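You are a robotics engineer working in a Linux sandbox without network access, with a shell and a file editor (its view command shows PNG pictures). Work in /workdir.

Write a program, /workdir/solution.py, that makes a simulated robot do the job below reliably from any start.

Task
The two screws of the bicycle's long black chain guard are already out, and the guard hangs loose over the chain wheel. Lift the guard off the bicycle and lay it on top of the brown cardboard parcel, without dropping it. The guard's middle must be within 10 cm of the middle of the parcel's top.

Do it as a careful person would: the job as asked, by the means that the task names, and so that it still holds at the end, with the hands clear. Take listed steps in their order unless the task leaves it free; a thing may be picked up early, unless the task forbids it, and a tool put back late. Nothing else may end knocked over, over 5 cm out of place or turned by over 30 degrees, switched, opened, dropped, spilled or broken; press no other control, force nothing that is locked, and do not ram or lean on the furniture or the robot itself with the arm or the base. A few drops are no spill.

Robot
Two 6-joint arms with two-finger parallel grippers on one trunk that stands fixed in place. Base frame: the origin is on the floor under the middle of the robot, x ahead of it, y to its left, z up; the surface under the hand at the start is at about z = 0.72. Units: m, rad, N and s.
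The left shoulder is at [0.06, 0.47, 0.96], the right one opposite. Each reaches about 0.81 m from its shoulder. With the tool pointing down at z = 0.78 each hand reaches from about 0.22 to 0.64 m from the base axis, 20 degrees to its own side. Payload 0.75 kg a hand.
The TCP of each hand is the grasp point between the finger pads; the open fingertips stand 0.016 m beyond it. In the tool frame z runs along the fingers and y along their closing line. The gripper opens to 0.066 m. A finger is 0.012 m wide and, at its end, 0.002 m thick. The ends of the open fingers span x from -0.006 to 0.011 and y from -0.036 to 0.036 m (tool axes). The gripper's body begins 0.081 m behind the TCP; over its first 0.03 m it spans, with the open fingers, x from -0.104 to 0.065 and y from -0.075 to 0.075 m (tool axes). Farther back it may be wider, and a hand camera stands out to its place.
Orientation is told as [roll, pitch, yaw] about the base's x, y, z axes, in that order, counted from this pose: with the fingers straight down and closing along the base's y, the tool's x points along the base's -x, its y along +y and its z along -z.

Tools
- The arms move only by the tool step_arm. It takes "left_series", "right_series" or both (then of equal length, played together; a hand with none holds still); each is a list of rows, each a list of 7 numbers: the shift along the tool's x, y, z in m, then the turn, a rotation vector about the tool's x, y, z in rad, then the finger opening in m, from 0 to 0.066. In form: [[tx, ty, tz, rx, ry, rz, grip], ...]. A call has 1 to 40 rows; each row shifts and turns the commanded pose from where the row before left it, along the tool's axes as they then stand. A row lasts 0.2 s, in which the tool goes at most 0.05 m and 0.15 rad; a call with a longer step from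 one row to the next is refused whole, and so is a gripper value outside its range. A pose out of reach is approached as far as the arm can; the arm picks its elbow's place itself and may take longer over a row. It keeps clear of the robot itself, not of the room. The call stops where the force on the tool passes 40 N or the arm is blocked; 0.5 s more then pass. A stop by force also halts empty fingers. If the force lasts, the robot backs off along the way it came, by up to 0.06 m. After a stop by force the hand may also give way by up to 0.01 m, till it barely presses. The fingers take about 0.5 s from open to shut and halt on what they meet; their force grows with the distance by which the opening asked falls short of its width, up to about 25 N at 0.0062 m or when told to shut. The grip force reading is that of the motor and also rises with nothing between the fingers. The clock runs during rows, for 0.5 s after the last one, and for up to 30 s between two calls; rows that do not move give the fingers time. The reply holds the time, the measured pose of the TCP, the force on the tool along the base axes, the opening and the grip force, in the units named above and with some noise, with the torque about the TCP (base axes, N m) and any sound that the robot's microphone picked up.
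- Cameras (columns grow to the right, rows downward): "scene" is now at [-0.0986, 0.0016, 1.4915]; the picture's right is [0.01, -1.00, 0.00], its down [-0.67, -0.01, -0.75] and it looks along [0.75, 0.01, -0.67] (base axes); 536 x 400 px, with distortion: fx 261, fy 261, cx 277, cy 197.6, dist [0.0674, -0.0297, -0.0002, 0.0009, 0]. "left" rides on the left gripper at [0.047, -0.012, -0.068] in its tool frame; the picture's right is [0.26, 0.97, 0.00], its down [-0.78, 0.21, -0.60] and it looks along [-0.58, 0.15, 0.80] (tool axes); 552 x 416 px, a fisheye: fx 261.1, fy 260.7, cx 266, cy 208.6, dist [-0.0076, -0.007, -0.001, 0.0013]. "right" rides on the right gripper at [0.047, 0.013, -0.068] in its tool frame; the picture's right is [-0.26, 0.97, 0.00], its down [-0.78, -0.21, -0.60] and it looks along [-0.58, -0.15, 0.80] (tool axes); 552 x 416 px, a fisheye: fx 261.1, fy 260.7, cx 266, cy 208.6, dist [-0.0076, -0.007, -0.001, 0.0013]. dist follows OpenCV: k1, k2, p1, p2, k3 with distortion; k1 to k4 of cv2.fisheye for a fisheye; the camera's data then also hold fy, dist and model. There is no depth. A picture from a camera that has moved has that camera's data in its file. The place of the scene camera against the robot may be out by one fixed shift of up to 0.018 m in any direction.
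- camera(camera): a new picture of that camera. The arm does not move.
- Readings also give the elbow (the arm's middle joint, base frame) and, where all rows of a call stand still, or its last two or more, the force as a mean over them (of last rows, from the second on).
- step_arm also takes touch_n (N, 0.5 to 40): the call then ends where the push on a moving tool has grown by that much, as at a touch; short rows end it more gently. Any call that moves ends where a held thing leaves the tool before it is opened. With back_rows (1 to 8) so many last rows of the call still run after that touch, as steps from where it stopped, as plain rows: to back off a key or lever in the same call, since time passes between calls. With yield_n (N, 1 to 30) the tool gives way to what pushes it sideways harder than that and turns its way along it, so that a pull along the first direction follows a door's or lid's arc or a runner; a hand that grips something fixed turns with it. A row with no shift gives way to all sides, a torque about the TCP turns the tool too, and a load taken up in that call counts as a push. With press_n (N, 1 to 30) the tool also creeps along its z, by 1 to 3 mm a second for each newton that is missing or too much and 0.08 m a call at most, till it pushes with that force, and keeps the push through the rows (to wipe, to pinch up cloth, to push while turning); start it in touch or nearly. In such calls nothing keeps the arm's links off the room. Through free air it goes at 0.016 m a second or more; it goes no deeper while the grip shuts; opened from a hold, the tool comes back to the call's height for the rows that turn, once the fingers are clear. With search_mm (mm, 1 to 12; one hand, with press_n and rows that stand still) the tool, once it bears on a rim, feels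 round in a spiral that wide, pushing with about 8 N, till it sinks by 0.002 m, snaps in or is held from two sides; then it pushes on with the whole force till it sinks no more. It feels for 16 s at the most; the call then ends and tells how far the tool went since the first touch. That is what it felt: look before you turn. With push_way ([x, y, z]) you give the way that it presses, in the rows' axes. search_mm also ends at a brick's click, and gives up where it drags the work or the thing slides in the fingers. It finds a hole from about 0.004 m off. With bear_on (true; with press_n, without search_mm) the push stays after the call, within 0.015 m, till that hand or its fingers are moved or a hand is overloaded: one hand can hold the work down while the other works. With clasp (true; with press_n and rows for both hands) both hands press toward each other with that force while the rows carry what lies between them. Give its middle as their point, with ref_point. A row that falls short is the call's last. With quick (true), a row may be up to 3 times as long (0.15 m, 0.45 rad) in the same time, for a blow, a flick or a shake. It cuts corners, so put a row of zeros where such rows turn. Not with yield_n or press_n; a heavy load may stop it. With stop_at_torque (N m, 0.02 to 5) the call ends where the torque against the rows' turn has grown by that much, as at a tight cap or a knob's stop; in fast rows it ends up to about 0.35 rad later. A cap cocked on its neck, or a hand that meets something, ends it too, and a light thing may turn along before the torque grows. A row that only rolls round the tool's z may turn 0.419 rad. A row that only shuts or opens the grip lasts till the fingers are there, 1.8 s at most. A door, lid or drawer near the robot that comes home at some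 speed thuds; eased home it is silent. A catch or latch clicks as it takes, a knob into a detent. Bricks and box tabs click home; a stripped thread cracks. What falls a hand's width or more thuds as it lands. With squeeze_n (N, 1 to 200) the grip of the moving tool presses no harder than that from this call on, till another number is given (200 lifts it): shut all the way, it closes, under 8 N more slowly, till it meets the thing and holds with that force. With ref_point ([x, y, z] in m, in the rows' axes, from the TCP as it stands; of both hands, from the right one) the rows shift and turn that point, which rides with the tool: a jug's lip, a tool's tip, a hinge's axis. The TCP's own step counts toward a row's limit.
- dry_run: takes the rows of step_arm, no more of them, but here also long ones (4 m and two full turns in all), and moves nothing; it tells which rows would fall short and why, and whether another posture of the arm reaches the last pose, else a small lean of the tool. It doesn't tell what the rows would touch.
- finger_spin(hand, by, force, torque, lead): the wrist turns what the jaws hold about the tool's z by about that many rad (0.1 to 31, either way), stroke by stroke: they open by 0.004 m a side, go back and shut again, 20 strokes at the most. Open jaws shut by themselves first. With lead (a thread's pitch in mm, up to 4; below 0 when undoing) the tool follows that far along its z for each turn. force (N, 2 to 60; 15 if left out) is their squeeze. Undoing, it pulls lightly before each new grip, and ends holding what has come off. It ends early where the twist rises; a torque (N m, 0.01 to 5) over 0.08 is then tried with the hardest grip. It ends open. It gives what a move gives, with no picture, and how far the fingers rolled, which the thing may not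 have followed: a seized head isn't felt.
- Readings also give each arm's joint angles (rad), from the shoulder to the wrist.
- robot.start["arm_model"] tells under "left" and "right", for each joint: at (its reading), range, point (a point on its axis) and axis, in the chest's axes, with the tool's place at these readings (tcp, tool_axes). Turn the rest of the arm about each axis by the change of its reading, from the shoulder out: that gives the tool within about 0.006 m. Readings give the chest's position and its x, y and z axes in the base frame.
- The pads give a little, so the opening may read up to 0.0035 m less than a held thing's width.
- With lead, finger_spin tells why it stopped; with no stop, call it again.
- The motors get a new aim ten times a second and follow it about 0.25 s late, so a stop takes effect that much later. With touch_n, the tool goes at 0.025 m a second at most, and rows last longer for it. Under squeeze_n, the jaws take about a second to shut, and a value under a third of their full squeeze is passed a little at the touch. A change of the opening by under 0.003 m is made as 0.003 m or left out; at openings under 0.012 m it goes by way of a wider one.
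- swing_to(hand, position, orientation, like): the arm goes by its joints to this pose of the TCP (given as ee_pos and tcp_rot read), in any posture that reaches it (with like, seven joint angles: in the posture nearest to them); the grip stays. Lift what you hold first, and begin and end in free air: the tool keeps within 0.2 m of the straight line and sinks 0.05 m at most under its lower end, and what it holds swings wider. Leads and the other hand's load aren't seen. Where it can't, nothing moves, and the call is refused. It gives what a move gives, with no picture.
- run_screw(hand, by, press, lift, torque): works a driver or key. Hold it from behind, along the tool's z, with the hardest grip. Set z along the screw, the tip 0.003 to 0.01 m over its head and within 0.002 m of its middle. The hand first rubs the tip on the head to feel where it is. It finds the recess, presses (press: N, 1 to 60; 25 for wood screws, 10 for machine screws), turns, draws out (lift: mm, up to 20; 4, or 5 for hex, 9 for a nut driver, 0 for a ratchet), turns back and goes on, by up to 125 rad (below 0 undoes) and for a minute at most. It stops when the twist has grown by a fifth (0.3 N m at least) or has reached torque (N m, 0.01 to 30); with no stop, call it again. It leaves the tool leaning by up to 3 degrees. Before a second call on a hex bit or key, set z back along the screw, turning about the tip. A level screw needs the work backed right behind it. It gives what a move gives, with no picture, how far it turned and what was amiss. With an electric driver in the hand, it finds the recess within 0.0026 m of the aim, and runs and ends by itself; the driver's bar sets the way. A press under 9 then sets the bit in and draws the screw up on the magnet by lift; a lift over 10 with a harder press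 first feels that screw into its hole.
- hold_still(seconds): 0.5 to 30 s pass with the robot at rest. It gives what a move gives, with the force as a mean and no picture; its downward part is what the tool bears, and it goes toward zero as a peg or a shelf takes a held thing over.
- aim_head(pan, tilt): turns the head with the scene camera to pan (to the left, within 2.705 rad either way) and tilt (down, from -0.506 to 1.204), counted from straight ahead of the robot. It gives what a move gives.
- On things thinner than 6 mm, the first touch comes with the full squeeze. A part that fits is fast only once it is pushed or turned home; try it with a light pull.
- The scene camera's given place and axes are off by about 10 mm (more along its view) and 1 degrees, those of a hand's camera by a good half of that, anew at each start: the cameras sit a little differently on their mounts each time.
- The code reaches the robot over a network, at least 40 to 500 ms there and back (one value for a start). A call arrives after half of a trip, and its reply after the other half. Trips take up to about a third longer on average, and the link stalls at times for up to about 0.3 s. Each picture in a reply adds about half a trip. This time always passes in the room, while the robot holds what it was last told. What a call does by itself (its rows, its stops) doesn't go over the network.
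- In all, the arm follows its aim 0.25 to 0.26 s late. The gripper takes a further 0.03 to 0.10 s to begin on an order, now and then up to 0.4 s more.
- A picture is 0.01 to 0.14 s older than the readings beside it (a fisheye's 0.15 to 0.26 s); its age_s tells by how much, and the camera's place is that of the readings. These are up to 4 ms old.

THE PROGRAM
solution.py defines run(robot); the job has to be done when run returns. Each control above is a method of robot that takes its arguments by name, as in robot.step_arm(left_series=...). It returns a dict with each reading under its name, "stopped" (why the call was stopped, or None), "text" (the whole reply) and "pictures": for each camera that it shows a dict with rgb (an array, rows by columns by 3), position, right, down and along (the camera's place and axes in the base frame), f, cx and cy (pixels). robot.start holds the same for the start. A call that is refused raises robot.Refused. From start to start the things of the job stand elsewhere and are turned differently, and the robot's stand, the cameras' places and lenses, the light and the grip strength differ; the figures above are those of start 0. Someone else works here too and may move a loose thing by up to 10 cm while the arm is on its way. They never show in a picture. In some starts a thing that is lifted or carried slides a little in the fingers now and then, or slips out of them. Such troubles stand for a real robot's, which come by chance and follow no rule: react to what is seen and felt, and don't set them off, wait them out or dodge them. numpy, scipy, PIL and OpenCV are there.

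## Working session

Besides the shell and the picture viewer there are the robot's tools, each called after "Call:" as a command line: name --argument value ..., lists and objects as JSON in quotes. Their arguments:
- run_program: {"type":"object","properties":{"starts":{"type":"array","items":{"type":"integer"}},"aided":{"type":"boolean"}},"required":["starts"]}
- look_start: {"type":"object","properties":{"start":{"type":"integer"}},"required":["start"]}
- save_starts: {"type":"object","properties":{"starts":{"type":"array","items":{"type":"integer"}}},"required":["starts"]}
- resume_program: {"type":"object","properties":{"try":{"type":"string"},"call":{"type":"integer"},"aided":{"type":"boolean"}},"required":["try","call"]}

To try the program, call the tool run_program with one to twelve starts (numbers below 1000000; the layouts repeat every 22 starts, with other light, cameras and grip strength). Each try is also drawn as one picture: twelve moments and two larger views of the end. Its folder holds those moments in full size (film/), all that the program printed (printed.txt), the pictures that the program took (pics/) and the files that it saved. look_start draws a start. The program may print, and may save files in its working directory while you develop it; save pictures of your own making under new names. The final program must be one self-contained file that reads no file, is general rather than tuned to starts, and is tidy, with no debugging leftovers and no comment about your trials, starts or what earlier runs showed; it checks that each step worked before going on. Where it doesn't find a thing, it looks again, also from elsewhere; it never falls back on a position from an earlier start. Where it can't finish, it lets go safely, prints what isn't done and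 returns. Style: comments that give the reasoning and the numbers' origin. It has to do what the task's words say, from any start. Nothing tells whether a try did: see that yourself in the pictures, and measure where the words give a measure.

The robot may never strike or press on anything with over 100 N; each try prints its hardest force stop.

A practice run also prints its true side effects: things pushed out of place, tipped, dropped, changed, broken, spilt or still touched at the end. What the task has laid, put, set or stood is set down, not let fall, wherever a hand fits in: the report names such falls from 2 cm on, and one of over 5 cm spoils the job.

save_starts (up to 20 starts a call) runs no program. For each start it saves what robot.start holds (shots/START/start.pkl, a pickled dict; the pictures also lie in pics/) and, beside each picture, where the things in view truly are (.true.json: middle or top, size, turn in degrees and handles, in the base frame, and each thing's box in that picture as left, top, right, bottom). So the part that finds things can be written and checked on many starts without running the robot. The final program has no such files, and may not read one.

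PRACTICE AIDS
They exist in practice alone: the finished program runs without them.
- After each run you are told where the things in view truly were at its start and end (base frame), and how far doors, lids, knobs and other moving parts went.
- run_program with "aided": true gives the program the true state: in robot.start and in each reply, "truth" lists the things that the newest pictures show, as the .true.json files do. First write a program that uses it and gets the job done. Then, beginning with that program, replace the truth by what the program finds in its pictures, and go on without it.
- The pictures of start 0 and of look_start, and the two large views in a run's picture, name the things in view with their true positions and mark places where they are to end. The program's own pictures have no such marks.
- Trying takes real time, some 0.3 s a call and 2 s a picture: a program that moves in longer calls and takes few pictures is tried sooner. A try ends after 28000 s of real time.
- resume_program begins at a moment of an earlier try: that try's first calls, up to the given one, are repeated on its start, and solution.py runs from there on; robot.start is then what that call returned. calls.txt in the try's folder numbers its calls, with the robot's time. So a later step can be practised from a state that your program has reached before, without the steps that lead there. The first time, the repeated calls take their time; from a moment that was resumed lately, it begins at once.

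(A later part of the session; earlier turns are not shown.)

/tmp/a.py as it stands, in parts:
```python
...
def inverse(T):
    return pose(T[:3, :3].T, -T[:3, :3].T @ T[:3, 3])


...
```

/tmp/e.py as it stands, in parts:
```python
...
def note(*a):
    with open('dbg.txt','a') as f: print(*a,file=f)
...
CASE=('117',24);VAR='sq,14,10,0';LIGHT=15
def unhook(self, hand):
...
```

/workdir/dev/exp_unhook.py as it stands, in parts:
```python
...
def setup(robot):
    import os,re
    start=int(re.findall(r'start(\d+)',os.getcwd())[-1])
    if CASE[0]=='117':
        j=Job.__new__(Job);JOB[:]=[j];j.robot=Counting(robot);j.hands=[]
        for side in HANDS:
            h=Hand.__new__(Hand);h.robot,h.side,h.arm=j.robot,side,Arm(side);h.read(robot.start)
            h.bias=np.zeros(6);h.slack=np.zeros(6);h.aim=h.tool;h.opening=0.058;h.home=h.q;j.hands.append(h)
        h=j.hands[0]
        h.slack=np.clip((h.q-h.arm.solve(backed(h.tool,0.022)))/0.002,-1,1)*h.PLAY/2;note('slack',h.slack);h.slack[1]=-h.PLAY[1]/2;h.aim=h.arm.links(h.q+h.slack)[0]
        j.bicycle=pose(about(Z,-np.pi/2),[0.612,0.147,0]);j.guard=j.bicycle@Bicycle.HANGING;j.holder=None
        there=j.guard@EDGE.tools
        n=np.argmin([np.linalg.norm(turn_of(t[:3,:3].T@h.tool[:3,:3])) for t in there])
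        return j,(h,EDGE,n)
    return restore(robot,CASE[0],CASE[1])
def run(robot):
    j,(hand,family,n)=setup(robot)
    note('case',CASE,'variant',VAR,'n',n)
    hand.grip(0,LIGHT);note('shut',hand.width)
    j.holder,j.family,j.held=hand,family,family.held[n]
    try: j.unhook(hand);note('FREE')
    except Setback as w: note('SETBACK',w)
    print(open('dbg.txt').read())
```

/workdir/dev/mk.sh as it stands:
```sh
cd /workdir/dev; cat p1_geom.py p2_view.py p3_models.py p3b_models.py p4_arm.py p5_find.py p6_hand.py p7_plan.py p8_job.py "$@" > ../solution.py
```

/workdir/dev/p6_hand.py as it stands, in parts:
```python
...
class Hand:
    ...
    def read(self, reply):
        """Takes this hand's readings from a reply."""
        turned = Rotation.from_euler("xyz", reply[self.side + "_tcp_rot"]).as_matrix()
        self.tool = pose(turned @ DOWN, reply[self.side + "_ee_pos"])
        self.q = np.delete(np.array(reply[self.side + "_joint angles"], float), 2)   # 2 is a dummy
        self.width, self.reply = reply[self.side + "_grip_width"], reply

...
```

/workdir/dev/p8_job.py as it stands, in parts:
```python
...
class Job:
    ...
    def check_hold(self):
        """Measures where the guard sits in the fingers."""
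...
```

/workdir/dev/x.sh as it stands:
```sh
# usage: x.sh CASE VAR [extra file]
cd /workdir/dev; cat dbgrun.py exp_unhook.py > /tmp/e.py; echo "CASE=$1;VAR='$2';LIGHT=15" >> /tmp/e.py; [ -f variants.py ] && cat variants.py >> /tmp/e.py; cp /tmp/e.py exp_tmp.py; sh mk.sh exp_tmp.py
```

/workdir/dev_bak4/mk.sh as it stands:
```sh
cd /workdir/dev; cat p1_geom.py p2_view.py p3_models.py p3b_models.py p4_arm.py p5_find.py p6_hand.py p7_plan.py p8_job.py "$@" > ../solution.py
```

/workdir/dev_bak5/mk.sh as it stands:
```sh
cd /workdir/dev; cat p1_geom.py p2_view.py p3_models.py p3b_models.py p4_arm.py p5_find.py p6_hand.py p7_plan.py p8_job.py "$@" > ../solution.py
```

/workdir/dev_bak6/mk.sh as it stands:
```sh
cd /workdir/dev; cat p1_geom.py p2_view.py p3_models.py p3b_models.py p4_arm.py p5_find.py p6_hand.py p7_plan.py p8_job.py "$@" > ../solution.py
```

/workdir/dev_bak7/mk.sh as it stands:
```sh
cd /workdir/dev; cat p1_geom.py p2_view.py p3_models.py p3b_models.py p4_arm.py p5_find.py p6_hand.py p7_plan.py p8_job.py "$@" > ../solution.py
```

Call:
resume_program --try "117_start1115" --call 24 --aided true

```text
start 1115: the program ran to its end; ended at 66 s after 22 calls; force stops 0; side effects: chain guard is still touched; picture: runs/129_start1115/film.png
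truly, at the start (base frame, m): chain guard middle [0.555, 0.273, 1.022], turned -92.0 degrees; parcel middle [0.485, 0.047, 0.795], turned -37.0 degrees; rear guard bracket middle [0.549, 0.387, 1.11], turned to 0.0 degrees (shut 0.0, open 0.0); front wheel middle [0.572, -0.471, 1.063], turned to -0.6 degrees (shut 0.0, open 360.0); rear sprocket middle [0.565, 0.647, 1.112], turned to -2.3 degrees (shut 0.0, open 360.0); right pedal middle [0.462, 0.282, 0.942], turned to 0.0 degrees (shut 0.0, open 360.0); rear wheel middle [0.612, 0.647, 1.112], turned to 0.0 degrees (shut 0.0, open 360.0); rear brake stirrup middle [0.609, 0.292, 1.053], slid to -0.0 (shut 0.0, open 0.004); front brake stirrup middle [0.589, -0.298, 1.407], slid to -0.0 (shut 0.0, open 0.004); flat screwdriver middle [0.356, -0.524, 0.731], turned -30.0 degrees; front guard screw middle [0.35, -0.4, 0.727], turned -90.0 degrees; bicycle middle [0.612, 0.374, 1.34], turned -90.0 degrees; bicycle stand middle [0.611, 0.63, 0.887], turned to -0.0 degrees (shut 0.0, open 72.0); rear guard screw middle [0.35, -0.35, 0.727], turned -90.0 degrees; pedal crank middle [0.599, 0.147, 1.058], turned to -1.0 degrees (shut 0.0, open 360.0)
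truly, at the end (base frame, m): chain guard middle [0.481, 0.249, 1.087], turned -90.0 degrees; parcel middle [0.485, 0.047, 0.795], turned -37.0 degrees; pedal crank middle [0.599, 0.147, 1.058], turned to -16.5 degrees (shut 0.0, open 360.0); rear brake stirrup middle [0.609, 0.292, 1.053], slid to -0.0 (shut 0.0, open 0.004); right pedal middle [0.462, 0.246, 0.91], turned to 0.0 degrees (shut 0.0, open 360.0); front wheel middle [0.572, -0.471, 1.062], turned to -0.6 degrees (shut 0.0, open 360.0); long brake rod middle [0.589, -0.035, 1.269], slid to -0.0 (shut -0.001, open 0.005); bicycle middle [0.612, 0.374, 1.34], turned -90.0 degrees; left pedal middle [0.761, 0.048, 1.206], turned to 0.0 degrees (shut 0.0, open 360.0); front brake stirrup middle [0.588, -0.298, 1.406], slid to -0.0 (shut 0.0, open 0.004); flat screwdriver middle [0.356, -0.524, 0.731], turned -30.0 degrees
truly, parts that move: rear guard bracket turns from 0 (shut) to 0 (open) degrees: 0 at the start, 0 to 0 on the way, -0 at the end; front wheel turns from 0 (shut) to 360 (open) degrees: -0.6 at the start, -0.6 to -0.6 on the way, -0.6 at the end; rear sprocket turns from 0 (shut) to 360 (open) degrees: -2.3 at the start, -39.7 to -2.3 on the way, -39.6 at the end; right pedal turns from 0 (shut) to 360 (open) degrees: 0 at the start, 0 to 0 on the way, 0 at the end; rear wheel turns from 0 (shut) to 360 (open) degrees: 0 at the start, 0 to 0 on the way, 0 at the end; rear brake stirrup slides from 0 (shut) to 4 (open) mm: -0 at the start, -0 to -0 on the way, -0 at the end; front brake stirrup slides from 0 (shut) to 4 (open) mm: -0 at the start, -0 to -0 on the way, -0 at the end; bicycle stand turns from 0 (shut) to 72 (open) degrees: -0 at the start, -0 to -0 on the way, -0 at the end
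slack [ 0.002   0.018  -0.0055  0.0015 -0.003  -0.0015]
case ('117', 24) variant sq,14,10,0 n 20
shut 0.0401
 [0 0 0] [0 0 0] w40 [ 555  273 1021] -92 107 [0.865, 1.178] cr-1.3
 [0 3 2] [0 0 1] w37 [ 555  273 1021] -92 107 [0.865, 1.178] cr-2.7
    f [-5.6, 1.1, 0.4]
 [0 7 4] [ 0 -1  1] w35 [ 559  275 1022] -94 113 [0.867, 1.177] cr-12.6
    f [-26.2, 8.4, -2.3]
 [ 0 -1 -3] [ 1  0 -1] w32 [ 551  266 1047] -94 115 [0.906, 1.189] cr-16.5
 [-2 -2 -2] [ 0  0 -1] w31 [ 549  265 1048] -93 115 [0.908, 1.189] cr-16.5
 [0 1 3] [ 0 -1  0] w31 [ 545  258 1064] -92 115 [0.935, 1.194] cr-16.5
 [-3 -9 -5] [-1  2  0] w31 [ 532  241 1068] -90 116 [0.925, 1.21] cr-16.5
 [-2 -1  1] [0 0 0] w31 [ 526  249 1088] -90 118 [0.948, 1.227] cr-16.5
 [-1 -1  2] [0 0 0] w31 [ 505  249 1088] -90 118 [0.948, 1.228] cr-16.5
 [ 0 -1  1] [0 0 0] w31 [ 481  249 1087] -90 118 [0.948, 1.226] cr-16.5
FREE
```

```bash
cd /workdir; sh dev/x.sh "('117',24)" sq,8,0,0
```

```text
(no output)
```

Call:
resume_program --try "117_start1115" --call 24 --aided true

```text
start 1115: the program ran to its end; ended at 68 s after 23 calls; force stops 0; side effects: chain guard is still touched; picture: runs/130_start1115/film.png
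truly, at the start (base frame, m): chain guard middle [0.555, 0.273, 1.022], turned -92.0 degrees; parcel middle [0.485, 0.047, 0.795], turned -37.0 degrees; rear guard bracket middle [0.549, 0.387, 1.11], turned to 0.0 degrees (shut 0.0, open 0.0); front wheel middle [0.572, -0.471, 1.063], turned to -0.6 degrees (shut 0.0, open 360.0); rear sprocket middle [0.565, 0.647, 1.112], turned to -2.3 degrees (shut 0.0, open 360.0); right pedal middle [0.462, 0.282, 0.942], turned to 0.0 degrees (shut 0.0, open 360.0); rear wheel middle [0.612, 0.647, 1.112], turned to 0.0 degrees (shut 0.0, open 360.0); rear brake stirrup middle [0.609, 0.292, 1.053], slid to -0.0 (shut 0.0, open 0.004); front brake stirrup middle [0.589, -0.298, 1.407], slid to -0.0 (shut 0.0, open 0.004); flat screwdriver middle [0.356, -0.524, 0.731], turned -30.0 degrees; front guard screw middle [0.35, -0.4, 0.727], turned -90.0 degrees; bicycle middle [0.612, 0.374, 1.34], turned -90.0 degrees; bicycle stand middle [0.611, 0.63, 0.887], turned to -0.0 degrees (shut 0.0, open 72.0); rear guard screw middle [0.35, -0.35, 0.727], turned -90.0 degrees; pedal crank middle [0.599, 0.147, 1.058], turned to -1.0 degrees (shut 0.0, open 360.0)
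truly, at the end (base frame, m): chain guard middle [0.49, 0.246, 1.086], turned -94.0 degrees; parcel middle [0.485, 0.047, 0.795], turned -37.0 degrees; pedal crank middle [0.599, 0.147, 1.058], turned to -4.3 degrees (shut 0.0, open 360.0); rear brake stirrup middle [0.609, 0.292, 1.053], slid to -0.0 (shut 0.0, open 0.004); front guard bracket middle [0.558, 0.05, 1.087], turned to 0.0 degrees (shut 0.0, open 0.0); right pedal middle [0.462, 0.275, 0.934], turned to 0.0 degrees (shut 0.0, open 360.0); front wheel middle [0.572, -0.471, 1.062], turned to -0.6 degrees (shut 0.0, open 360.0); long brake rod middle [0.589, -0.035, 1.269], slid to -0.0 (shut -0.001, open 0.005); bicycle middle [0.612, 0.374, 1.34], turned -90.0 degrees; left pedal middle [0.761, 0.019, 1.182], turned to 0.0 degrees (shut 0.0, open 360.0); front brake stirrup middle [0.589, -0.298, 1.407], slid to -0.0 (shut 0.0, open 0.004); flat screwdriver middle [0.356, -0.524, 0.731], turned -30.0 degrees; rear wheel middle [0.612, 0.647, 1.112], turned to 0.0 degrees (shut 0.0, open 360.0)
truly, parts that move: rear guard bracket turns from 0 (shut) to 0 (open) degrees: 0 at the start, 0 to 0 on the way, -0 at the end; front wheel turns from 0 (shut) to 360 (open) degrees: -0.6 at the start, -0.6 to -0.6 on the way, -0.6 at the end; rear sprocket turns from 0 (shut) to 360 (open) degrees: -2.3 at the start, -10.4 to -2.3 on the way, -10.4 at the end; right pedal turns from 0 (shut) to 360 (open) degrees: 0 at the start, 0 to 0 on the way, 0 at the end; rear wheel turns from 0 (shut) to 360 (open) degrees: 0 at the start, 0 to 0 on the way, 0 at the end; rear brake stirrup slides from 0 (shut) to 4 (open) mm: -0 at the start, -0 to -0 on the way, -0 at the end; front brake stirrup slides from 0 (shut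) to 4 (open) mm: -0 at the start, -0 to -0 on the way, -0 at the end; bicycle stand turns from 0 (shut) to 72 (open) degrees: -0 at the start, -0 to -0 on the way, -0 at the end
slack [ 0.002   0.018  -0.0055  0.0015 -0.003  -0.0015]
case ('117', 24) variant sq,8,0,0 n 20
shut 0.0401
 [0 0 0] [0 0 0] w40 [ 555  273 1021] -92 107 [0.865, 1.178] cr-1.3
 [-1  2  1] [-1  0  0] w38 [ 555  273 1021] -92 107 [0.865, 1.178] cr-2.7
    f [-3.8, -0.6, 1.2]
 [0 3 1] [0 0 1] w36 [ 555  274 1021] -92 107 [0.865, 1.177] cr-3.8
    f [-8.1, 4.9, 2.5]
 [-5 -7  3] [ 0  0 -2] w33 [ 552  261 1052] -95 117 [0.907, 1.197] cr-4.3
 [-5 -6  1] [ 0  0 -1] w32 [ 553  262 1050] -95 117 [0.904, 1.196] cr-4.3
 [ 2  7 -8] [1 0 0] w32 [ 554  262 1051] -95 117 [0.905, 1.196] cr-4.3
 [3 1 5] [-1  0  2] w31 [ 548  248 1076] -92 121 [0.911, 1.241] cr-4.3
 [0 0 3] [-1  0  0] w31 [ 537  245 1087] -94 121 [0.925, 1.249] cr-4.3
 [ 0 -1  2] [ 0 -1  0] w31 [ 516  244 1087] -94 122 [0.926, 1.248] cr-4.3
 [0 2 2] [0 0 0] w31 [ 490  246 1086] -94 122 [0.926, 1.246] cr-4.3
FREE
```

```bash
cd /workdir; sh dev/x.sh "('109_start500',23)" sq,8,0,0
```

```text
(no output)
```

Call:
resume_program --try "109_start500" --call 23 --aided true

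```text
start 500: the program ran to its end; ended at 56 s after 22 calls; force stops 0; side effects: chain guard is still touched; picture: runs/131_start500/film.png
truly, at the start (base frame, m): chain guard middle [0.555, 0.273, 1.022], turned -92.0 degrees; parcel middle [0.385, 0.05, 0.795], turned -116.0 degrees; rear guard bracket middle [0.549, 0.387, 1.11], turned to 0.0 degrees (shut 0.0, open 0.0); front wheel middle [0.572, -0.471, 1.063], turned to -0.6 degrees (shut 0.0, open 360.0); stand catch middle [0.53, 0.681, 1.092], turned to -0.0 degrees (shut 0.0, open 90.0); rear sprocket middle [0.565, 0.647, 1.112], turned to -2.3 degrees (shut 0.0, open 360.0); right pedal middle [0.462, 0.282, 0.942], turned to 0.0 degrees (shut 0.0, open 360.0); rear wheel middle [0.612, 0.647, 1.112], turned to 0.0 degrees (shut 0.0, open 360.0); rear brake stirrup middle [0.609, 0.292, 1.053], slid to -0.0 (shut 0.0, open 0.004); front brake stirrup middle [0.589, -0.298, 1.407], slid to -0.0 (shut 0.0, open 0.004); flat screwdriver middle [0.356, -0.524, 0.731], turned -30.0 degrees; bicycle middle [0.612, 0.374, 1.34], turned -90.0 degrees; bicycle stand middle [0.611, 0.63, 0.887], turned to -0.0 degrees (shut 0.0, open 72.0)
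truly, at the end (base frame, m): chain guard middle [0.492, 0.249, 1.086], turned -93.0 degrees; parcel middle [0.385, 0.05, 0.795], turned -116.0 degrees; pedal crank middle [0.599, 0.147, 1.058], turned to -1.9 degrees (shut 0.0, open 360.0); rear guard bracket middle [0.55, 0.388, 1.11], turned to -0.0 degrees (shut 0.0, open 0.0); rear brake stirrup middle [0.61, 0.292, 1.053], slid to -0.0 (shut 0.0, open 0.004); front guard bracket middle [0.558, 0.05, 1.087], turned to 0.0 degrees (shut 0.0, open 0.0); right pedal middle [0.462, 0.28, 0.94], turned to 0.0 degrees (shut 0.0, open 360.0); front wheel middle [0.572, -0.471, 1.063], turned to -0.6 degrees (shut 0.0, open 360.0); long brake rod middle [0.59, -0.035, 1.269], slid to -0.0 (shut -0.001, open 0.005); bicycle middle [0.613, 0.374, 1.34], turned -90.0 degrees; left pedal middle [0.762, 0.014, 1.176], turned to 0.0 degrees (shut 0.0, open 360.0); front brake stirrup middle [0.589, -0.298, 1.407], slid to -0.0 (shut 0.0, open 0.004); flat screwdriver middle [0.356, -0.524, 0.731], turned -30.0 degrees; rear sprocket middle [0.565, 0.647, 1.113], turned to -4.7 degrees (shut 0.0, open 360.0); rear wheel middle [0.612, 0.647, 1.112], turned to 0.0 degrees (shut 0.0, open 360.0)
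truly, parts that move: rear guard bracket turns from 0 (shut) to 0 (open) degrees: 0 at the start, 0 to 0 on the way, -0 at the end; front wheel turns from 0 (shut) to 360 (open) degrees: -0.6 at the start, -0.6 to -0.6 on the way, -0.6 at the end; stand catch turns from 0 (shut) to 90 (open) degrees: -0 at the start, -0 to -0 on the way, -0 at the end; rear sprocket turns from 0 (shut) to 360 (open) degrees: -2.3 at the start, -4.7 to -2.3 on the way, -4.7 at the end; right pedal turns from 0 (shut) to 360 (open) degrees: 0 at the start, 0 to 0 on the way, 0 at the end; rear wheel turns from 0 (shut) to 360 (open) degrees: 0 at the start, 0 to 0 on the way, 0 at the end; rear brake stirrup slides from 0 (shut) to 4 (open) mm: -0 at the start, -0 to -0 on the way, -0 at the end; front brake stirrup slides from 0 (shut) to 4 (open) mm: -0 at the start, -0 to -0 on the way, -0 at the end
case ('109_start500', 23) variant sq,8,0,0 n 41
shut 0.039
 [0 0 0] [0 0 0] w39 [ 555  273 1021] -92 107 [0.865, 1.178] cr-1.3
 [1 1 1] [0 0 0] w37 [ 555  273 1022] -92 106 [0.865, 1.178] cr-1.7
    f [-15.3, 6.4, 0.3]
 [1 2 2] [0 0 0] w35 [ 555  273 1021] -92 107 [0.865, 1.178] cr-1.9
    f [-14.0, 6.4, -6.0]
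 [-2 -3 -3] [ 0  1 -1] w32 [ 553  266 1045] -94 114 [0.9, 1.191] cr-1.9
 [-2 -4 -2] [ 0  0 -1] w32 [ 553  265 1047] -95 115 [0.9, 1.193] cr-1.9
 [2 2 5] [-1  0  2] w30 [ 557  255 1063] -92 121 [0.9, 1.225] cr-1.9
 [-1  1  1] [0 0 0] w30 [ 545  250 1072] -93 121 [0.912, 1.232] cr-1.9
 [ 0  0 -1] [0 0 0] w30 [ 537  249 1083] -93 121 [0.924, 1.241] cr-1.9
 [1 0 4] [0 0 0] w30 [ 516  249 1087] -93 121 [0.928, 1.246] cr-1.9
 [2 1 3] [0 0 0] w30 [ 492  249 1086] -93 121 [0.927, 1.245] cr-1.9
FREE
```

```bash
cd /workdir; sh dev/x.sh "('109_start500',54)" sq,8,0,0
```

```text
(no output)
```

Call:
resume_program --try "109_start500" --call 54 --aided true

```text
start 500: the program ran to its end; ended at 104 s after 22 calls; force stops 0; side effects: chain guard is still touched; picture: runs/132_start500/film.png
truly, at the start (base frame, m): chain guard middle [0.555, 0.273, 1.022], turned -92.0 degrees; parcel middle [0.385, 0.05, 0.795], turned -116.0 degrees; rear guard bracket middle [0.549, 0.387, 1.11], turned to 0.0 degrees (shut 0.0, open 0.0); front wheel middle [0.572, -0.471, 1.063], turned to -0.6 degrees (shut 0.0, open 360.0); stand catch middle [0.53, 0.681, 1.092], turned to -0.0 degrees (shut 0.0, open 90.0); rear sprocket middle [0.565, 0.647, 1.112], turned to -2.3 degrees (shut 0.0, open 360.0); right pedal middle [0.462, 0.282, 0.942], turned to 0.0 degrees (shut 0.0, open 360.0); rear wheel middle [0.612, 0.647, 1.112], turned to 0.0 degrees (shut 0.0, open 360.0); rear brake stirrup middle [0.609, 0.292, 1.053], slid to -0.0 (shut 0.0, open 0.004); front brake stirrup middle [0.589, -0.298, 1.407], slid to -0.0 (shut 0.0, open 0.004); flat screwdriver middle [0.356, -0.524, 0.731], turned -30.0 degrees; bicycle middle [0.612, 0.374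, 1.34], turned -90.0 degrees; bicycle stand middle [0.611, 0.63, 0.887], turned to -0.0 degrees (shut 0.0, open 72.0)
truly, at the end (base frame, m): chain guard middle [0.497, 0.249, 1.07], turned -93.0 degrees; parcel middle [0.385, 0.05, 0.795], turned -116.0 degrees; pedal crank middle [0.599, 0.147, 1.058], turned to -3.6 degrees (shut 0.0, open 360.0); rear brake stirrup middle [0.609, 0.292, 1.053], slid to -0.0 (shut 0.0, open 0.004); rear guard bracket middle [0.549, 0.387, 1.11], turned to -0.0 degrees (shut 0.0, open 0.0); right pedal middle [0.462, 0.276, 0.936], turned to 0.0 degrees (shut 0.0, open 360.0); front wheel middle [0.571, -0.471, 1.062], turned to -0.6 degrees (shut 0.0, open 360.0); long brake rod middle [0.589, -0.035, 1.269], slid to -0.0 (shut -0.001, open 0.005); bicycle middle [0.612, 0.374, 1.34], turned -90.0 degrees; left pedal middle [0.761, 0.018, 1.18], turned to 0.0 degrees (shut 0.0, open 360.0); front brake stirrup middle [0.588, -0.298, 1.406], slid to -0.0 (shut 0.0, open 0.004); flat screwdriver middle [0.356, -0.524, 0.731], turned -30.0 degrees; rear wheel middle [0.612, 0.647, 1.112], turned to 0.0 degrees (shut 0.0, open 360.0); rear guard screw middle [0.35, -0.35, 0.727], turned -90.0 degrees
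truly, parts that move: rear guard bracket turns from 0 (shut) to 0 (open) degrees: 0 at the start, 0 to 0 on the way, -0 at the end; front wheel turns from 0 (shut) to 360 (open) degrees: -0.6 at the start, -0.6 to -0.5 on the way, -0.6 at the end; stand catch turns from 0 (shut) to 90 (open) degrees: -0 at the start, -0 to -0 on the way, -0 at the end; rear sprocket turns from 0 (shut) to 360 (open) degrees: -2.3 at the start, -8.8 to -2.3 on the way, -8.7 at the end; right pedal turns from 0 (shut) to 360 (open) degrees: 0 at the start, 0 to 0 on the way, 0 at the end; rear wheel turns from 0 (shut) to 360 (open) degrees: 0 at the start, 0 to 0 on the way, 0 at the end; rear brake stirrup slides from 0 (shut) to 4 (open) mm: -0 at the start, -0 to -0 on the way, -0 at the end; front brake stirrup slides from 0 (shut) to 4 (open) mm: -0 at the start, -0 to -0 on the way, -0 at the end
case ('109_start500', 54) variant sq,8,0,0 n 39
shut 0.0414
 [0 0 0] [0 0 0] w41 [ 553  267 1013] -91 101 [0.838, 1.188] cr-2.7
 [ 2  0 -1] [-1  0  1] w39 [ 553  267 1013] -91 101 [0.838, 1.188] cr-3.2
    f [-10.6, 2.3, 5.3]
 [2 2 1] [0 0 1] w37 [ 553  267 1013] -91 101 [0.838, 1.188] cr-3.6
    f [-19.1, 5.0, 0.0]
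 [ 1  3 -5] [1 1 0] w34 [ 554  267 1027] -92 104 [0.863, 1.19] cr-3.7
 [ 0  2 -3] [0 1 0] w33 [ 554  266 1029] -92 105 [0.867, 1.191] cr-3.7
 [2 6 4] [ 0 -1  0] w33 [ 553  263 1047] -92 107 [0.9, 1.194] cr-3.6
 [ -6 -13   3] [-1  0 -1] w31 [ 547  234 1059] -94 116 [0.896, 1.222] cr-3.6
 [ 1 -4 -3] [-1  1  0] w31 [ 544  244 1065] -93 116 [0.904, 1.225] cr-3.6
 [-1  0  3] [0 0 0] w31 [ 521  249 1072] -93 117 [0.914, 1.23] cr-3.6
 [0 0 2] [0 0 0] w31 [ 497  249 1070] -93 117 [0.913, 1.228] cr-3.6
FREE
```

```bash
cd /workdir; sh dev/x.sh "('117',55)" sq,8,0,0
```

```text
(no output)
```

Call:
resume_program --try "117_start1115" --call 55 --aided true

```text
start 1115: the program ran to its end; ended at 123 s after 23 calls; force stops 1, the hardest at 40 N; side effects: chain guard is still touched; picture: runs/133_start1115/film.png
truly, at the start (base frame, m): chain guard middle [0.555, 0.273, 1.022], turned -92.0 degrees; parcel middle [0.485, 0.047, 0.795], turned -37.0 degrees; rear guard bracket middle [0.549, 0.387, 1.11], turned to 0.0 degrees (shut 0.0, open 0.0); front wheel middle [0.572, -0.471, 1.063], turned to -0.6 degrees (shut 0.0, open 360.0); rear sprocket middle [0.565, 0.647, 1.112], turned to -2.3 degrees (shut 0.0, open 360.0); right pedal middle [0.462, 0.282, 0.942], turned to 0.0 degrees (shut 0.0, open 360.0); rear wheel middle [0.612, 0.647, 1.112], turned to 0.0 degrees (shut 0.0, open 360.0); rear brake stirrup middle [0.609, 0.292, 1.053], slid to -0.0 (shut 0.0, open 0.004); front brake stirrup middle [0.589, -0.298, 1.407], slid to -0.0 (shut 0.0, open 0.004); flat screwdriver middle [0.356, -0.524, 0.731], turned -30.0 degrees; front guard screw middle [0.35, -0.4, 0.727], turned -90.0 degrees; bicycle middle [0.612, 0.374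, 1.34], turned -90.0 degrees; bicycle stand middle [0.611, 0.63, 0.887], turned to -0.0 degrees (shut 0.0, open 72.0); rear guard screw middle [0.35, -0.35, 0.727], turned -90.0 degrees; pedal crank middle [0.599, 0.147, 1.058], turned to -1.0 degrees (shut 0.0, open 360.0)
truly, at the end (base frame, m): chain guard middle [0.487, 0.246, 1.08], turned -92.0 degrees; parcel middle [0.485, 0.047, 0.795], turned -37.0 degrees; rear guard bracket middle [0.55, 0.387, 1.11], turned to -0.0 degrees (shut 0.0, open 0.0); rear brake stirrup middle [0.61, 0.292, 1.053], slid to -0.0 (shut 0.0, open 0.004); pedal crank middle [0.599, 0.147, 1.058], turned to -5.8 degrees (shut 0.0, open 360.0); right pedal middle [0.462, 0.271, 0.931], turned to 0.0 degrees (shut 0.0, open 360.0); front guard bracket middle [0.558, 0.049, 1.087], turned to 0.0 degrees (shut 0.0, open 0.0); front wheel middle [0.572, -0.471, 1.063], turned to -0.6 degrees (shut 0.0, open 360.0); long brake rod middle [0.59, -0.035, 1.269], slid to -0.0 (shut -0.001, open 0.005); bicycle middle [0.613, 0.374, 1.34], turned -90.0 degrees; left pedal middle [0.762, 0.022, 1.185], turned to 0.0 degrees (shut 0.0, open 360.0); front brake stirrup middle [0.589, -0.298, 1.406], slid to -0.0 (shut 0.0, open 0.004); flat screwdriver middle [0.356, -0.524, 0.731], turned -30.0 degrees; rear wheel middle [0.612, 0.647, 1.112], turned to 0.0 degrees (shut 0.0, open 360.0)
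truly, parts that move: rear guard bracket turns from 0 (shut) to 0 (open) degrees: 0 at the start, 0 to 0 on the way, -0 at the end; front wheel turns from 0 (shut) to 360 (open) degrees: -0.6 at the start, -0.6 to -0.6 on the way, -0.6 at the end; rear sprocket turns from 0 (shut) to 360 (open) degrees: -2.3 at the start, -14.1 to -2.3 on the way, -13.9 at the end; right pedal turns from 0 (shut) to 360 (open) degrees: 0 at the start, 0 to 0 on the way, 0 at the end; rear wheel turns from 0 (shut) to 360 (open) degrees: 0 at the start, 0 to 0 on the way, 0 at the end; rear brake stirrup slides from 0 (shut) to 4 (open) mm: -0 at the start, -0 to -0 on the way, -0 at the end; front brake stirrup slides from 0 (shut) to 4 (open) mm: -0 at the start, -0 to -0 on the way, -0 at the end; bicycle stand turns from 0 (shut) to 72 (open) degrees: -0 at the start, -0 to -0 on the way, -0 at the end
slack [ 2.00000000e-03  1.80000000e-02 -5.50000000e-03  1.23960497e-05
 -3.00000000e-03  1.31285326e-03]
case ('117', 55) variant sq,8,0,0 n 15
shut 0.0391
 [0 0 0] [0 0 0] w39 [ 552  267 1015] -91 102 [0.842, 1.187] cr-2.4
 [ 2  1 -3] [0 0 0] w38 [ 553  267 1014] -91 102 [0.84, 1.187] cr-3.9
    f [-8.9, 3.3, 10.4]
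  ! t101 n5 row 5  F e3 p[ 537  257 1066] q[0.35, 0.15, 1.5, 0.25, 0.86, -1.13] f[-7 -2  0]
 [2 3 2] [0 0 0] w36 [ 554  268 1014] -91 102 [0.841, 1.187] cr-5.9
    f [-10.9, 3.9, 0.8]
 [-2 -4  1] [ 0  0 -1] w32 [ 552  262 1045] -94 113 [0.893, 1.198] cr-5.8
 [-3 -5  3] [ 0  0 -1] w32 [ 552  262 1047] -94 114 [0.895, 1.198] cr-5.8
 [-1 -1  0] [-1  1  1] w30 [ 551  249 1053] -91 117 [0.882, 1.225] cr-5.8
 [ 1  0 -3] [0 1 0] w30 [ 543  246 1064] -91 117 [0.895, 1.233] cr-5.8
 [-2  1  2] [0 0 0] w30 [ 531  247 1082] -92 118 [0.914, 1.25] cr-5.8
 [ 0 -1  3] [0 0 0] w30 [ 512  245 1083] -92 118 [0.916, 1.25] cr-5.8
 [0 2 1] [0 0 0] w29 [ 487  246 1080] -92 118 [0.911, 1.249] cr-5.8
FREE
```

Call:
resume_program --try "117_start1115" --call 83 --aided true

```text
start 1115: the program ran to its end; ended at 187 s after 29 calls; force stops 8, the hardest at 40 N; side effects: chain guard is still touched; picture: runs/134_start1115/film.png
truly, at the start (base frame, m): chain guard middle [0.555, 0.273, 1.022], turned -92.0 degrees; parcel middle [0.485, 0.047, 0.795], turned -37.0 degrees; rear guard bracket middle [0.549, 0.387, 1.11], turned to 0.0 degrees (shut 0.0, open 0.0); front wheel middle [0.572, -0.471, 1.063], turned to -0.6 degrees (shut 0.0, open 360.0); rear sprocket middle [0.565, 0.647, 1.112], turned to -2.3 degrees (shut 0.0, open 360.0); right pedal middle [0.462, 0.282, 0.942], turned to 0.0 degrees (shut 0.0, open 360.0); rear wheel middle [0.612, 0.647, 1.112], turned to 0.0 degrees (shut 0.0, open 360.0); rear brake stirrup middle [0.609, 0.292, 1.053], slid to -0.0 (shut 0.0, open 0.004); front brake stirrup middle [0.589, -0.298, 1.407], slid to -0.0 (shut 0.0, open 0.004); flat screwdriver middle [0.356, -0.524, 0.731], turned -30.0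 degrees; front guard screw middle [0.35, -0.4, 0.727], turned -90.0 degrees; bicycle middle [0.612, 0.374, 1.34], turned -90.0 degrees; bicycle stand middle [0.611, 0.63, 0.887], turned to -0.0 degrees (shut 0.0, open 72.0); rear guard screw middle [0.35, -0.35, 0.727], turned -90.0 degrees; pedal crank middle [0.599, 0.147, 1.058], turned to -1.0 degrees (shut 0.0, open 360.0)
truly, at the end (base frame, m): chain guard middle [0.485, 0.242, 1.079], turned -90.0 degrees; parcel middle [0.485, 0.047, 0.795], turned -37.0 degrees; pedal crank middle [0.599, 0.147, 1.058], turned to -41.7 degrees (shut 0.0, open 360.0); rear guard bracket middle [0.55, 0.388, 1.11], turned to -0.0 degrees (shut 0.0, open 0.0); rear brake stirrup middle [0.61, 0.292, 1.053], slid to -0.0 (shut 0.0, open 0.004); front guard bracket middle [0.558, 0.05, 1.087], turned to 0.0 degrees (shut 0.0, open 0.0); right pedal middle [0.462, 0.173, 0.883], turned to 47.2 degrees (shut 0.0, open 360.0); front wheel middle [0.572, -0.471, 1.062], turned to -0.6 degrees (shut 0.0, open 360.0); long brake rod middle [0.59, -0.035, 1.269], slid to -0.0 (shut -0.001, open 0.005); left pedal middle [0.762, 0.121, 1.234], turned to 0.0 degrees (shut 0.0, open 360.0); bicycle middle [0.613, 0.374, 1.34], turned -90.0 degrees; front brake stirrup middle [0.59, -0.297, 1.406], slid to -0.0 (shut 0.0, open 0.004); flat screwdriver middle [0.356, -0.524, 0.731], turned -30.0 degrees; rear wheel middle [0.612, 0.647, 1.112], turned to 0.1 degrees (shut 0.0, open 360.0)
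truly, parts that move: rear guard bracket turns from 0 (shut) to 0 (open) degrees: 0 at the start, 0 to 0 on the way, -0 at the end; front wheel turns from 0 (shut) to 360 (open) degrees: -0.6 at the start, -0.6 to -0.6 on the way, -0.6 at the end; rear sprocket turns from 0 (shut) to 360 (open) degrees: -2.3 at the start, -100.3 to -2.3 on the way, -100.1 at the end; right pedal turns from 0 (shut) to 360 (open) degrees: 0 at the start, 0 to 47.3 on the way, 47.2 at the end; rear wheel turns from 0 (shut) to 360 (open) degrees: 0 at the start, 0 to 0.1 on the way, 0.1 at the end; rear brake stirrup slides from 0 (shut) to 4 (open) mm: -0 at the start, -0 to -0 on the way, -0 at the end; front brake stirrup slides from 0 (shut) to 4 (open) mm: -0 at the start, -0 to -0 on the way, -0 at the end; bicycle stand turns from 0 (shut) to 72 (open) degrees: -0 at the start, -0 to -0 on the way, -0 at the end
slack [ 2.00000000e-03  1.80000000e-02 -5.50000000e-03  3.01847911e-04
 -3.00000000e-03 -9.08798237e-05]
case ('117', 55) variant sq,8,0,0 n 18
shut 0.0405
 [0 0 0] [0 0 0] w40 [ 552  264 1013] -91 99 [0.833, 1.194] cr-2.5
 [ 2  2 -5] [-1  1  1] w39 [ 553  264 1009] -91 100 [0.825, 1.193] cr-8.8
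    f [-20.8, 1.7, 3.8]
  ! t151 n5 row 5  F e5 p[ 537  255 1063] q[0.27, 0.14, 1.58, 0.58, 0.81, -1.43] f[-12   0  -3]
  ! t153 n4 row 4  F e8 p[ 536  255 1062] q[0.27, 0.14, 1.58, 0.58, 0.8, -1.43] f[-12   1  -3]
 stopped in row 4 (left hand): the force on the tool passed i[-1  5 -3] [1 0 1] w42 [ 554  264 1009] -91 101 [0.825, 1.194] cr-12.2
    f [-11.8, 0.9, -3.3]
  ! t155 n9 row 6  F e46 p[ 534  255 1064] q[0.28, 0.14, 1.57, 0.55, 0.83, -1.37] f[-4  0 -3]
  ! t158 n15 row 11 F e45 p[ 532  256 1064] q[0.28, 0.14, 1.56, 0.53, 0.85, -1.34] f[ 0 -3 -4]
 stopped in row 11 (left hand): the force on the tool passed [  3  10 -33] [1 2 2] w45 [ 554  264 1009] -92 103 [0.826, 1.193] cr-19.2
  ! t162 n9 row 9  F e44 p[ 527  260 1066] q[0.27, 0.14, 1.53, 0.51, 0.92, -1.35] f[ 6 -1  4]
  ! t166 n15 row 14 F e43 p[ 527  259 1068] q[0.27, 0.14, 1.53, 0.51, 0.92, -1.35] f[-4  2  2]
 stopped in row 14 (left hand): the force on the tool passed [ -3  13 -29] [3 3 0] w31 [ 557  267 1013] -97 116 [0.836, 1.189] cr-41.7
  ! t168 n12 row 8  F e52 p[ 525  259 1070] q[0.27, 0.14, 1.52, 0.5, 0.94, -1.33] f[1 0 4]
  ! t171 n20 row 13 F e50 p[ 524  258 1073] q[0.28, 0.14, 1.51, 0.49, 0.95, -1.32] f[ 3 -2  7]
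 stopped in row 13 (left hand): the force on the tool passed [ -5  12 -24] [3 4 0] w31 [ 555  268 1017] -97 117 [0.845, 1.189] cr-41.8
 [  5  19 -19] [3 1 0] w32 [ 555  266 1032] -95 113 [0.871, 1.192] cr-41.7
 [ -4 -14  15] [-2  1  0] w30 [ 546  232 1066] -90 114 [0.888, 1.244] cr-41.7
 [ 0 -4 -1] [-1  0  0] w30 [ 541  239 1064] -90 115 [0.89, 1.237] cr-41.7
 [ 0  0 -1] [0 0 0] w30 [ 531  243 1076] -90 115 [0.903, 1.25] cr-41.7
 [-1  1  3] [0 0 0] w30 [ 509  244 1079] -90 115 [0.907, 1.251] cr-41.7
 [ 0 -1  2] [0 0 0] w30 [ 485  242 1079] -90 115 [0.907, 1.251] cr-41.7
FREE
```

```bash
cd /workdir; python3 - <<'E'
import glob,re,numpy as np
rows=[]
for f in sorted(glob.glob('runs/1[01]*/dbg.txt')):
    t=open(f).read().split('\n');fam=None;first=False
    for i,l in enumerate(t):
        if l.startswith('pick'): fam=l.split()[1:4];first=True
        if l.startswith('shut') and first: sh=float(l.split()[1])
        m=re.match(r'\[\d+\] hold (\S+) (-?\d+),(-?\d+),(-?\d+) z(\S+)',l)
        if m and first and fam[1]=='E':
            first=False;z=np.array(list(map(int,m[5].split(','))))/100
            rows.append((f.split('/')[1],int(f.split('start')[1].split('/')[0])%22,fam[0][0],int(fam[2]),sh*1000,float(m[1]),int(m[2]),int(m[3]),round(55.5-(int(m[3])+17*z[1]),1)))
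d=np.array([r[-1] for r in rows if r[5]>.55]);print(len(d),np.percentile(d,[0,5,25,50,75,100]))
for r in sorted(rows,key=lambda r:r[-1])[:14]: print(r)
E
```

```text
36 [ 4.6    5.7   11.8   12.8   14.725 17.5  ]
('109_start293', 7, 'l', 50, 43.0, 0.85, 44, 65, np.float64(4.6))
('113_start843', 7, 'l', 51, 43.3, 0.81, 43, 64, np.float64(5.4))
('112_start843', 7, 'l', 51, 43.3, 0.74, 44, 64, np.float64(5.8))
('110_start777', 7, 'l', 25, 41.6, 0.87, 44, 64, np.float64(6.1))
('113_start865', 7, 'l', 50, 42.9, 0.77, 43, 62, np.float64(8.5))
('108_start619', 3, 'l', 74, 46.0, 0.75, 43, 61, np.float64(10.3))
('100_start636', 20, 'l', 74, 45.900000000000006, 0.84, 44, 61, np.float64(10.5))
('118_start1115', 15, 'l', 46, 40.300000000000004, 0.65, 42, 60, np.float64(11.3))
('114_start887', 7, 'l', 24, 40.7, 0.82, 47, 59, np.float64(11.8))
('118_start1106', 6, 'l', 73, 45.6, 0.76, 44, 60, np.float64(11.8))
('110_start704', 0, 'l', 45, 41.9, 0.87, 47, 60, np.float64(12.0))
('100_start137', 5, 'r', 104, 42.9, 0.78, 133, 48, np.float64(12.1))
('111_start821', 7, 'l', 25, 41.4, 0.73, 43, 57, np.float64(12.1))
('100_start600', 6, 'l', 44, 41.2, 0.81, 41, 60, np.float64(12.3))
```

```bash
cd /workdir; grep -A9 -B1 "^#.* grip" runs/109_start293/dbg.txt | head -14; grep -A9 -B1 "^#.* grip" runs/113_start843/dbg.txt | head -14; grep "^#.* grip" runs/110_start777/dbg.txt runs/108_start619/dbg.txt runs/118_start1106/dbg.txt
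python3 - <<'E'
s=open('dev/exp_unhook.py').read()
s=s.replace("try: j.unhook(hand);note('FREE')","try:\n        j.unhook(hand);note('FREE')\n        if CASE[0]!='117': j.check_hold();T=inverse(j.held);note('depth',round(55.5-1000*(T[1,3]+.017*T[1,2]),1))").replace("note('slack',h.slack);","")
open('dev/exp_unhook.py','w').write(s)
E
```

```text
 in [0 0 1] [0 0 0] w58
#23 grip
shut 0.043
 [-4 -6 -6] [ 0  1 -1] w36
 [-3 -8 -4] [ 0  0 -1] w35
  ! t68 n5 row 5  F e34 p[ 638  124 1107] q[0.7, 0.57, 1.03, -1.06, 0.68, 0.5] f[ 2 -3  4]
 [-3 -4 -4] [ 1  0 -1] w36
 [  1  -2 -11] [0 1 0] w36
 [-3 -8  0] [ 0  1 -1] w35
 [ -1  -5 -10] [0 1 0] w35
 [-2 -6  7] [ 0  1 -1] w36
 in [-1  1  1] [0 0 0] w58
#21 grip
shut 0.0433
 [-2 -5 -9] [ 0  1 -1] w37
 [-3 -7 -6] [ 1  0 -1] w36
 [-2 -3 -1] [1 0 0] w36
 [3 6 4] [-2  0  1] w32
 [ 5 10  3] [0 0 1] w32
 [2 3 4] [ 0 -1  0] w32
 [-1  1  3] [-1  0  0] w32
#31 lay
runs/110_start777/dbg.txt:#22 grip
runs/108_start619/dbg.txt:#22 grip
runs/118_start1106/dbg.txt:#21 grip
```

```bash
cd /workdir; sh dev/x.sh "('109_start293',23)" sq,10,0,0
```

```text
(no output)
```

Call:
resume_program --try "109_start293" --call 23 --aided true

```text
start 293: the program ran to its end; ended at 82 s after 25 calls; force stops 0; side effects: chain guard is still touched; picture: runs/135_start293/film.png
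truly, at the start (base frame, m): chain guard middle [0.624, 0.162, 1.022], turned -47.0 degrees; parcel middle [0.685, -0.166, 0.795], turned -137.0 degrees; bicycle stand middle [0.411, 0.453, 0.887], turned to -0.0 degrees (shut 0.0, open 72.0); brown rag middle [0.467, 0.345, 0.735], its own corners [[0.486, 0.395, 0.721], [0.418, 0.438, 0.72], [0.439, 0.34, 0.721], [0.545, 0.351, 0.722]], 25% lying open; short screw middle [0.585, 0.376, 0.724], turned -15.0 degrees; stand catch middle [0.317, 0.432, 1.092], turned to -0.0 degrees (shut 0.0, open 90.0); pliers handle middle [0.637, 0.335, 0.729], turned to -0.0 degrees (shut -13.0, open 22.0); combination pliers middle [0.651, 0.36, 0.728], turned -45.0 degrees; rear sprocket middle [0.366, 0.433, 1.112], turned to -2.3 degrees (shut 0.0, open 360.0); rear wheel middle [0.399, 0.466, 1.112], turned to 0.0 degrees (shut 0.0, open 360.0); right pedal middle [0.552, 0.102, 0.942], turned to 0.0 degrees (shut 0.0, open 360.0)
truly, at the end (base frame, m): chain guard middle [0.603, 0.102, 1.076], turned -49.0 degrees; parcel middle [0.685, -0.166, 0.795], turned -137.0 degrees; pedal crank middle [0.744, 0.103, 1.058], turned to -3.9 degrees (shut 0.0, open 360.0); rear guard bracket middle [0.539, 0.238, 1.11], turned to -0.0 degrees (shut 0.0, open 0.0); right pedal middle [0.556, 0.098, 0.935], turned to 0.0 degrees (shut 0.0, open 360.0); long brake rod middle [0.865, -0.033, 1.269], slid to -0.0 (shut -0.001, open 0.005); bicycle middle [0.592, 0.273, 1.34], turned -45.0 degrees; left pedal middle [0.949, 0.127, 1.181], turned to 0.0 degrees (shut 0.0, open 360.0); rear sprocket middle [0.366, 0.432, 1.112], turned to -9.3 degrees (shut 0.0, open 360.0); rear wheel middle [0.399, 0.466, 1.112], turned to 0.0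 degrees (shut 0.0, open 360.0)
truly, parts that move: bicycle stand turns from 0 (shut) to 72 (open) degrees: -0 at the start, -0 to -0 on the way, -0 at the end; stand catch turns from 0 (shut) to 90 (open) degrees: -0 at the start, -0 to -0 on the way, -0 at the end; pliers handle turns from -13 (shut) to 22 (open) degrees: -0 at the start, -0 to -0 on the way, -0 at the end; rear sprocket turns from 0 (shut) to 360 (open) degrees: -2.3 at the start, -9.3 to -2.3 on the way, -9.3 at the end; rear wheel turns from 0 (shut) to 360 (open) degrees: 0 at the start, 0 to 0 on the way, 0 at the end; right pedal turns from 0 (shut) to 360 (open) degrees: 0 at the start, 0 to 0 on the way, 0 at the end; rear guard bracket turns from 0 (shut) to 0 (open) degrees: 0 at the start, 0 to 0 on the way, -0 at the end; rear brake stirrup slides from 0 (shut) to 4 (open) mm: -0 at the start, -0 to -0 on the way, -0 at the end
case ('109_start293', 23) variant sq,10,0,0 n 50
shut 0.043
 [0 0 0] [0 0 0] w43 [ 624  161 1022] -47 107 [0.865, 1.178] cr-1.3
 [-1 -1  1] [0 0 0] w40 [ 624  161 1022] -47 106 [0.865, 1.178] cr-1.6
    f [1.1, -4.1, -4.0]
 [-1 -1  2] [0 0 0] w37 [ 624  162 1021] -47 107 [0.865, 1.178] cr-2.5
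    f [1.0, -3.5, -5.3]
 [-1 -5 -6] [0 0 0] w35 [ 626  157 1045] -49 113 [0.9, 1.189] cr-3.9
 [-2 -4 -5] [0 0 0] w34 [ 626  158 1045] -49 114 [0.9, 1.19] cr-3.9
 [ 0  6 14] [-1 -1  1] w30 [ 646  154 1070] -48 119 [0.89, 1.25] cr-3.9
 [ 4 11  6] [ 0 -1  1] w30 [ 646  152 1076] -48 120 [0.899, 1.253] cr-3.9
 [2 2 0] [0 0 0] w30 [ 637  136 1083] -49 120 [0.906, 1.26] cr-3.9
 [ 0 -2 -2] [0 0 0] w30 [ 621  118 1081] -49 120 [0.906, 1.257] cr-3.9
 [ 1  0 -7] [1 1 0] w30 [ 603  103 1076] -49 120 [0.902, 1.249] cr-3.9
FREE
[0] hold 0.75 41,56,1 z45,-89,-5
depth 15.1
```

```bash
cd /workdir; sh dev/x.sh "('113_start843',21)" sq,10,0,0
```

```text
(no output)
```

Call:
resume_program --try "113_start843" --call 21 --aided true

```text
start 843: the program ran to its end; ended at 85 s after 27 calls; force stops 1, the hardest at 40 N; side effects: chain guard is still touched; picture: runs/136_start843/film.png
truly, at the start (base frame, m): chain guard middle [0.624, 0.162, 1.022], turned -47.0 degrees; parcel middle [0.685, -0.166, 0.795], turned -137.0 degrees; bicycle stand middle [0.411, 0.453, 0.887], turned to -0.0 degrees (shut 0.0, open 72.0); brown rag middle [0.467, 0.345, 0.735], its own corners [[0.486, 0.395, 0.721], [0.418, 0.438, 0.72], [0.439, 0.34, 0.721], [0.545, 0.351, 0.722]], 25% lying open; short screw middle [0.585, 0.376, 0.724], turned -15.0 degrees; stand catch middle [0.317, 0.432, 1.092], turned to -0.0 degrees (shut 0.0, open 90.0); pliers handle middle [0.637, 0.335, 0.729], turned to -0.0 degrees (shut -13.0, open 22.0); combination pliers middle [0.651, 0.36, 0.728], turned -45.0 degrees; rear sprocket middle [0.366, 0.433, 1.112], turned to -2.3 degrees (shut 0.0, open 360.0); rear wheel middle [0.399, 0.466, 1.112], turned to 0.0 degrees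 (shut 0.0, open 360.0); right pedal middle [0.552, 0.102, 0.942], turned to 0.0 degrees (shut 0.0, open 360.0)
truly, at the end (base frame, m): chain guard middle [0.605, 0.099, 1.083], turned -52.0 degrees; parcel middle [0.685, -0.166, 0.795], turned -137.0 degrees; rear guard bracket middle [0.539, 0.238, 1.11], turned to -0.0 degrees (shut 0.0, open 0.0); pedal crank middle [0.744, 0.103, 1.058], turned to -1.8 degrees (shut 0.0, open 360.0); rear brake stirrup middle [0.649, 0.213, 1.053], slid to -0.0 (shut 0.0, open 0.004); right pedal middle [0.553, 0.101, 0.94], turned to 0.0 degrees (shut 0.0, open 360.0); front guard bracket middle [0.784, 0.005, 1.087], turned to 0.0 degrees (shut 0.0, open 0.0); long brake rod middle [0.866, -0.033, 1.269], slid to -0.0 (shut -0.001, open 0.005); bicycle middle [0.593, 0.273, 1.34], turned -45.0 degrees; left pedal middle [0.953, 0.124, 1.176], turned to 0.0 degrees (shut 0.0, open 360.0); rear sprocket middle [0.366, 0.433, 1.113], turned to -4.3 degrees (shut 0.0, open 360.0); rear wheel middle [0.399, 0.466, 1.112], turned to 0.0 degrees (shut 0.0, open 360.0)
truly, parts that move: bicycle stand turns from 0 (shut) to 72 (open) degrees: -0 at the start, -0 to -0 on the way, -0 at the end; stand catch turns from 0 (shut) to 90 (open) degrees: -0 at the start, -0 to -0 on the way, -0 at the end; pliers handle turns from -13 (shut) to 22 (open) degrees: -0 at the start, -0 to -0 on the way, -0 at the end; rear sprocket turns from 0 (shut) to 360 (open) degrees: -2.3 at the start, -4.3 to -2.3 on the way, -4.3 at the end; rear wheel turns from 0 (shut) to 360 (open) degrees: 0 at the start, 0 to 0 on the way, 0 at the end; right pedal turns from 0 (shut) to 360 (open) degrees: 0 at the start, 0 to 0 on the way, 0 at the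 end; rear guard bracket turns from 0 (shut) to 0 (open) degrees: 0 at the start, 0 to 0 on the way, -0 at the end; rear brake stirrup slides from 0 (shut) to 4 (open) mm: -0 at the start, -0 to -0 on the way, -0 at the end
case ('113_start843', 21) variant sq,10,0,0 n 51
shut 0.0433
 [0 0 0] [0 0 0] w43 [ 624  161 1021] -47 107 [0.865, 1.178] cr-1.3
 [0 0 1] [0 0 0] w41 [ 624  161 1022] -47 106 [0.865, 1.178] cr-1.6
    f [-3.6, 0.6, -6.7]
 [-1 -1  3] [0 0 0] w38 [ 624  161 1021] -47 106 [0.865, 1.178] cr-1.7
    f [-1.5, -2.2, -4.0]
 [-3 -4  0] [0 0 0] w36 [ 622  158 1050] -48 113 [0.91, 1.191] cr-1.8
 [-3 -5  1] [ 0  0 -1] w35 [ 622  157 1051] -48 113 [0.911, 1.191] cr-1.8
  ! t71 n4 row 4  F e20 p[ 640  126 1106] q[0.66, 0.53, 1.08, -0.88, 0.56, 0.43] f[ 2 -2  3]
 [-3 -3 -6] [1 1 0] w35 [ 629  149 1055] -48 115 [0.915, 1.195] cr-1.8
 [ 3  0 -9] [-1  1  1] w29 [ 647  138 1061] -51 120 [0.864, 1.257] cr-1.8
 [ 3  1 -9] [1 1 0] w29 [ 642  135 1075] -52 121 [0.881, 1.268] cr-1.8
 [0 0 9] [0 0 0] w29 [ 639  133 1093] -52 121 [0.898, 1.289] cr-1.8
 [0 0 5] [0 0 0] w29 [ 624  117 1088] -52 120 [0.89, 1.286] cr-1.8
 [-1  0  0] [0 0 0] w29 [ 605   99 1083] -52 120 [0.886, 1.28] cr-1.8
FREE
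[0] hold 0.74 44,54,1 z40,-92,0
depth 16.8
```

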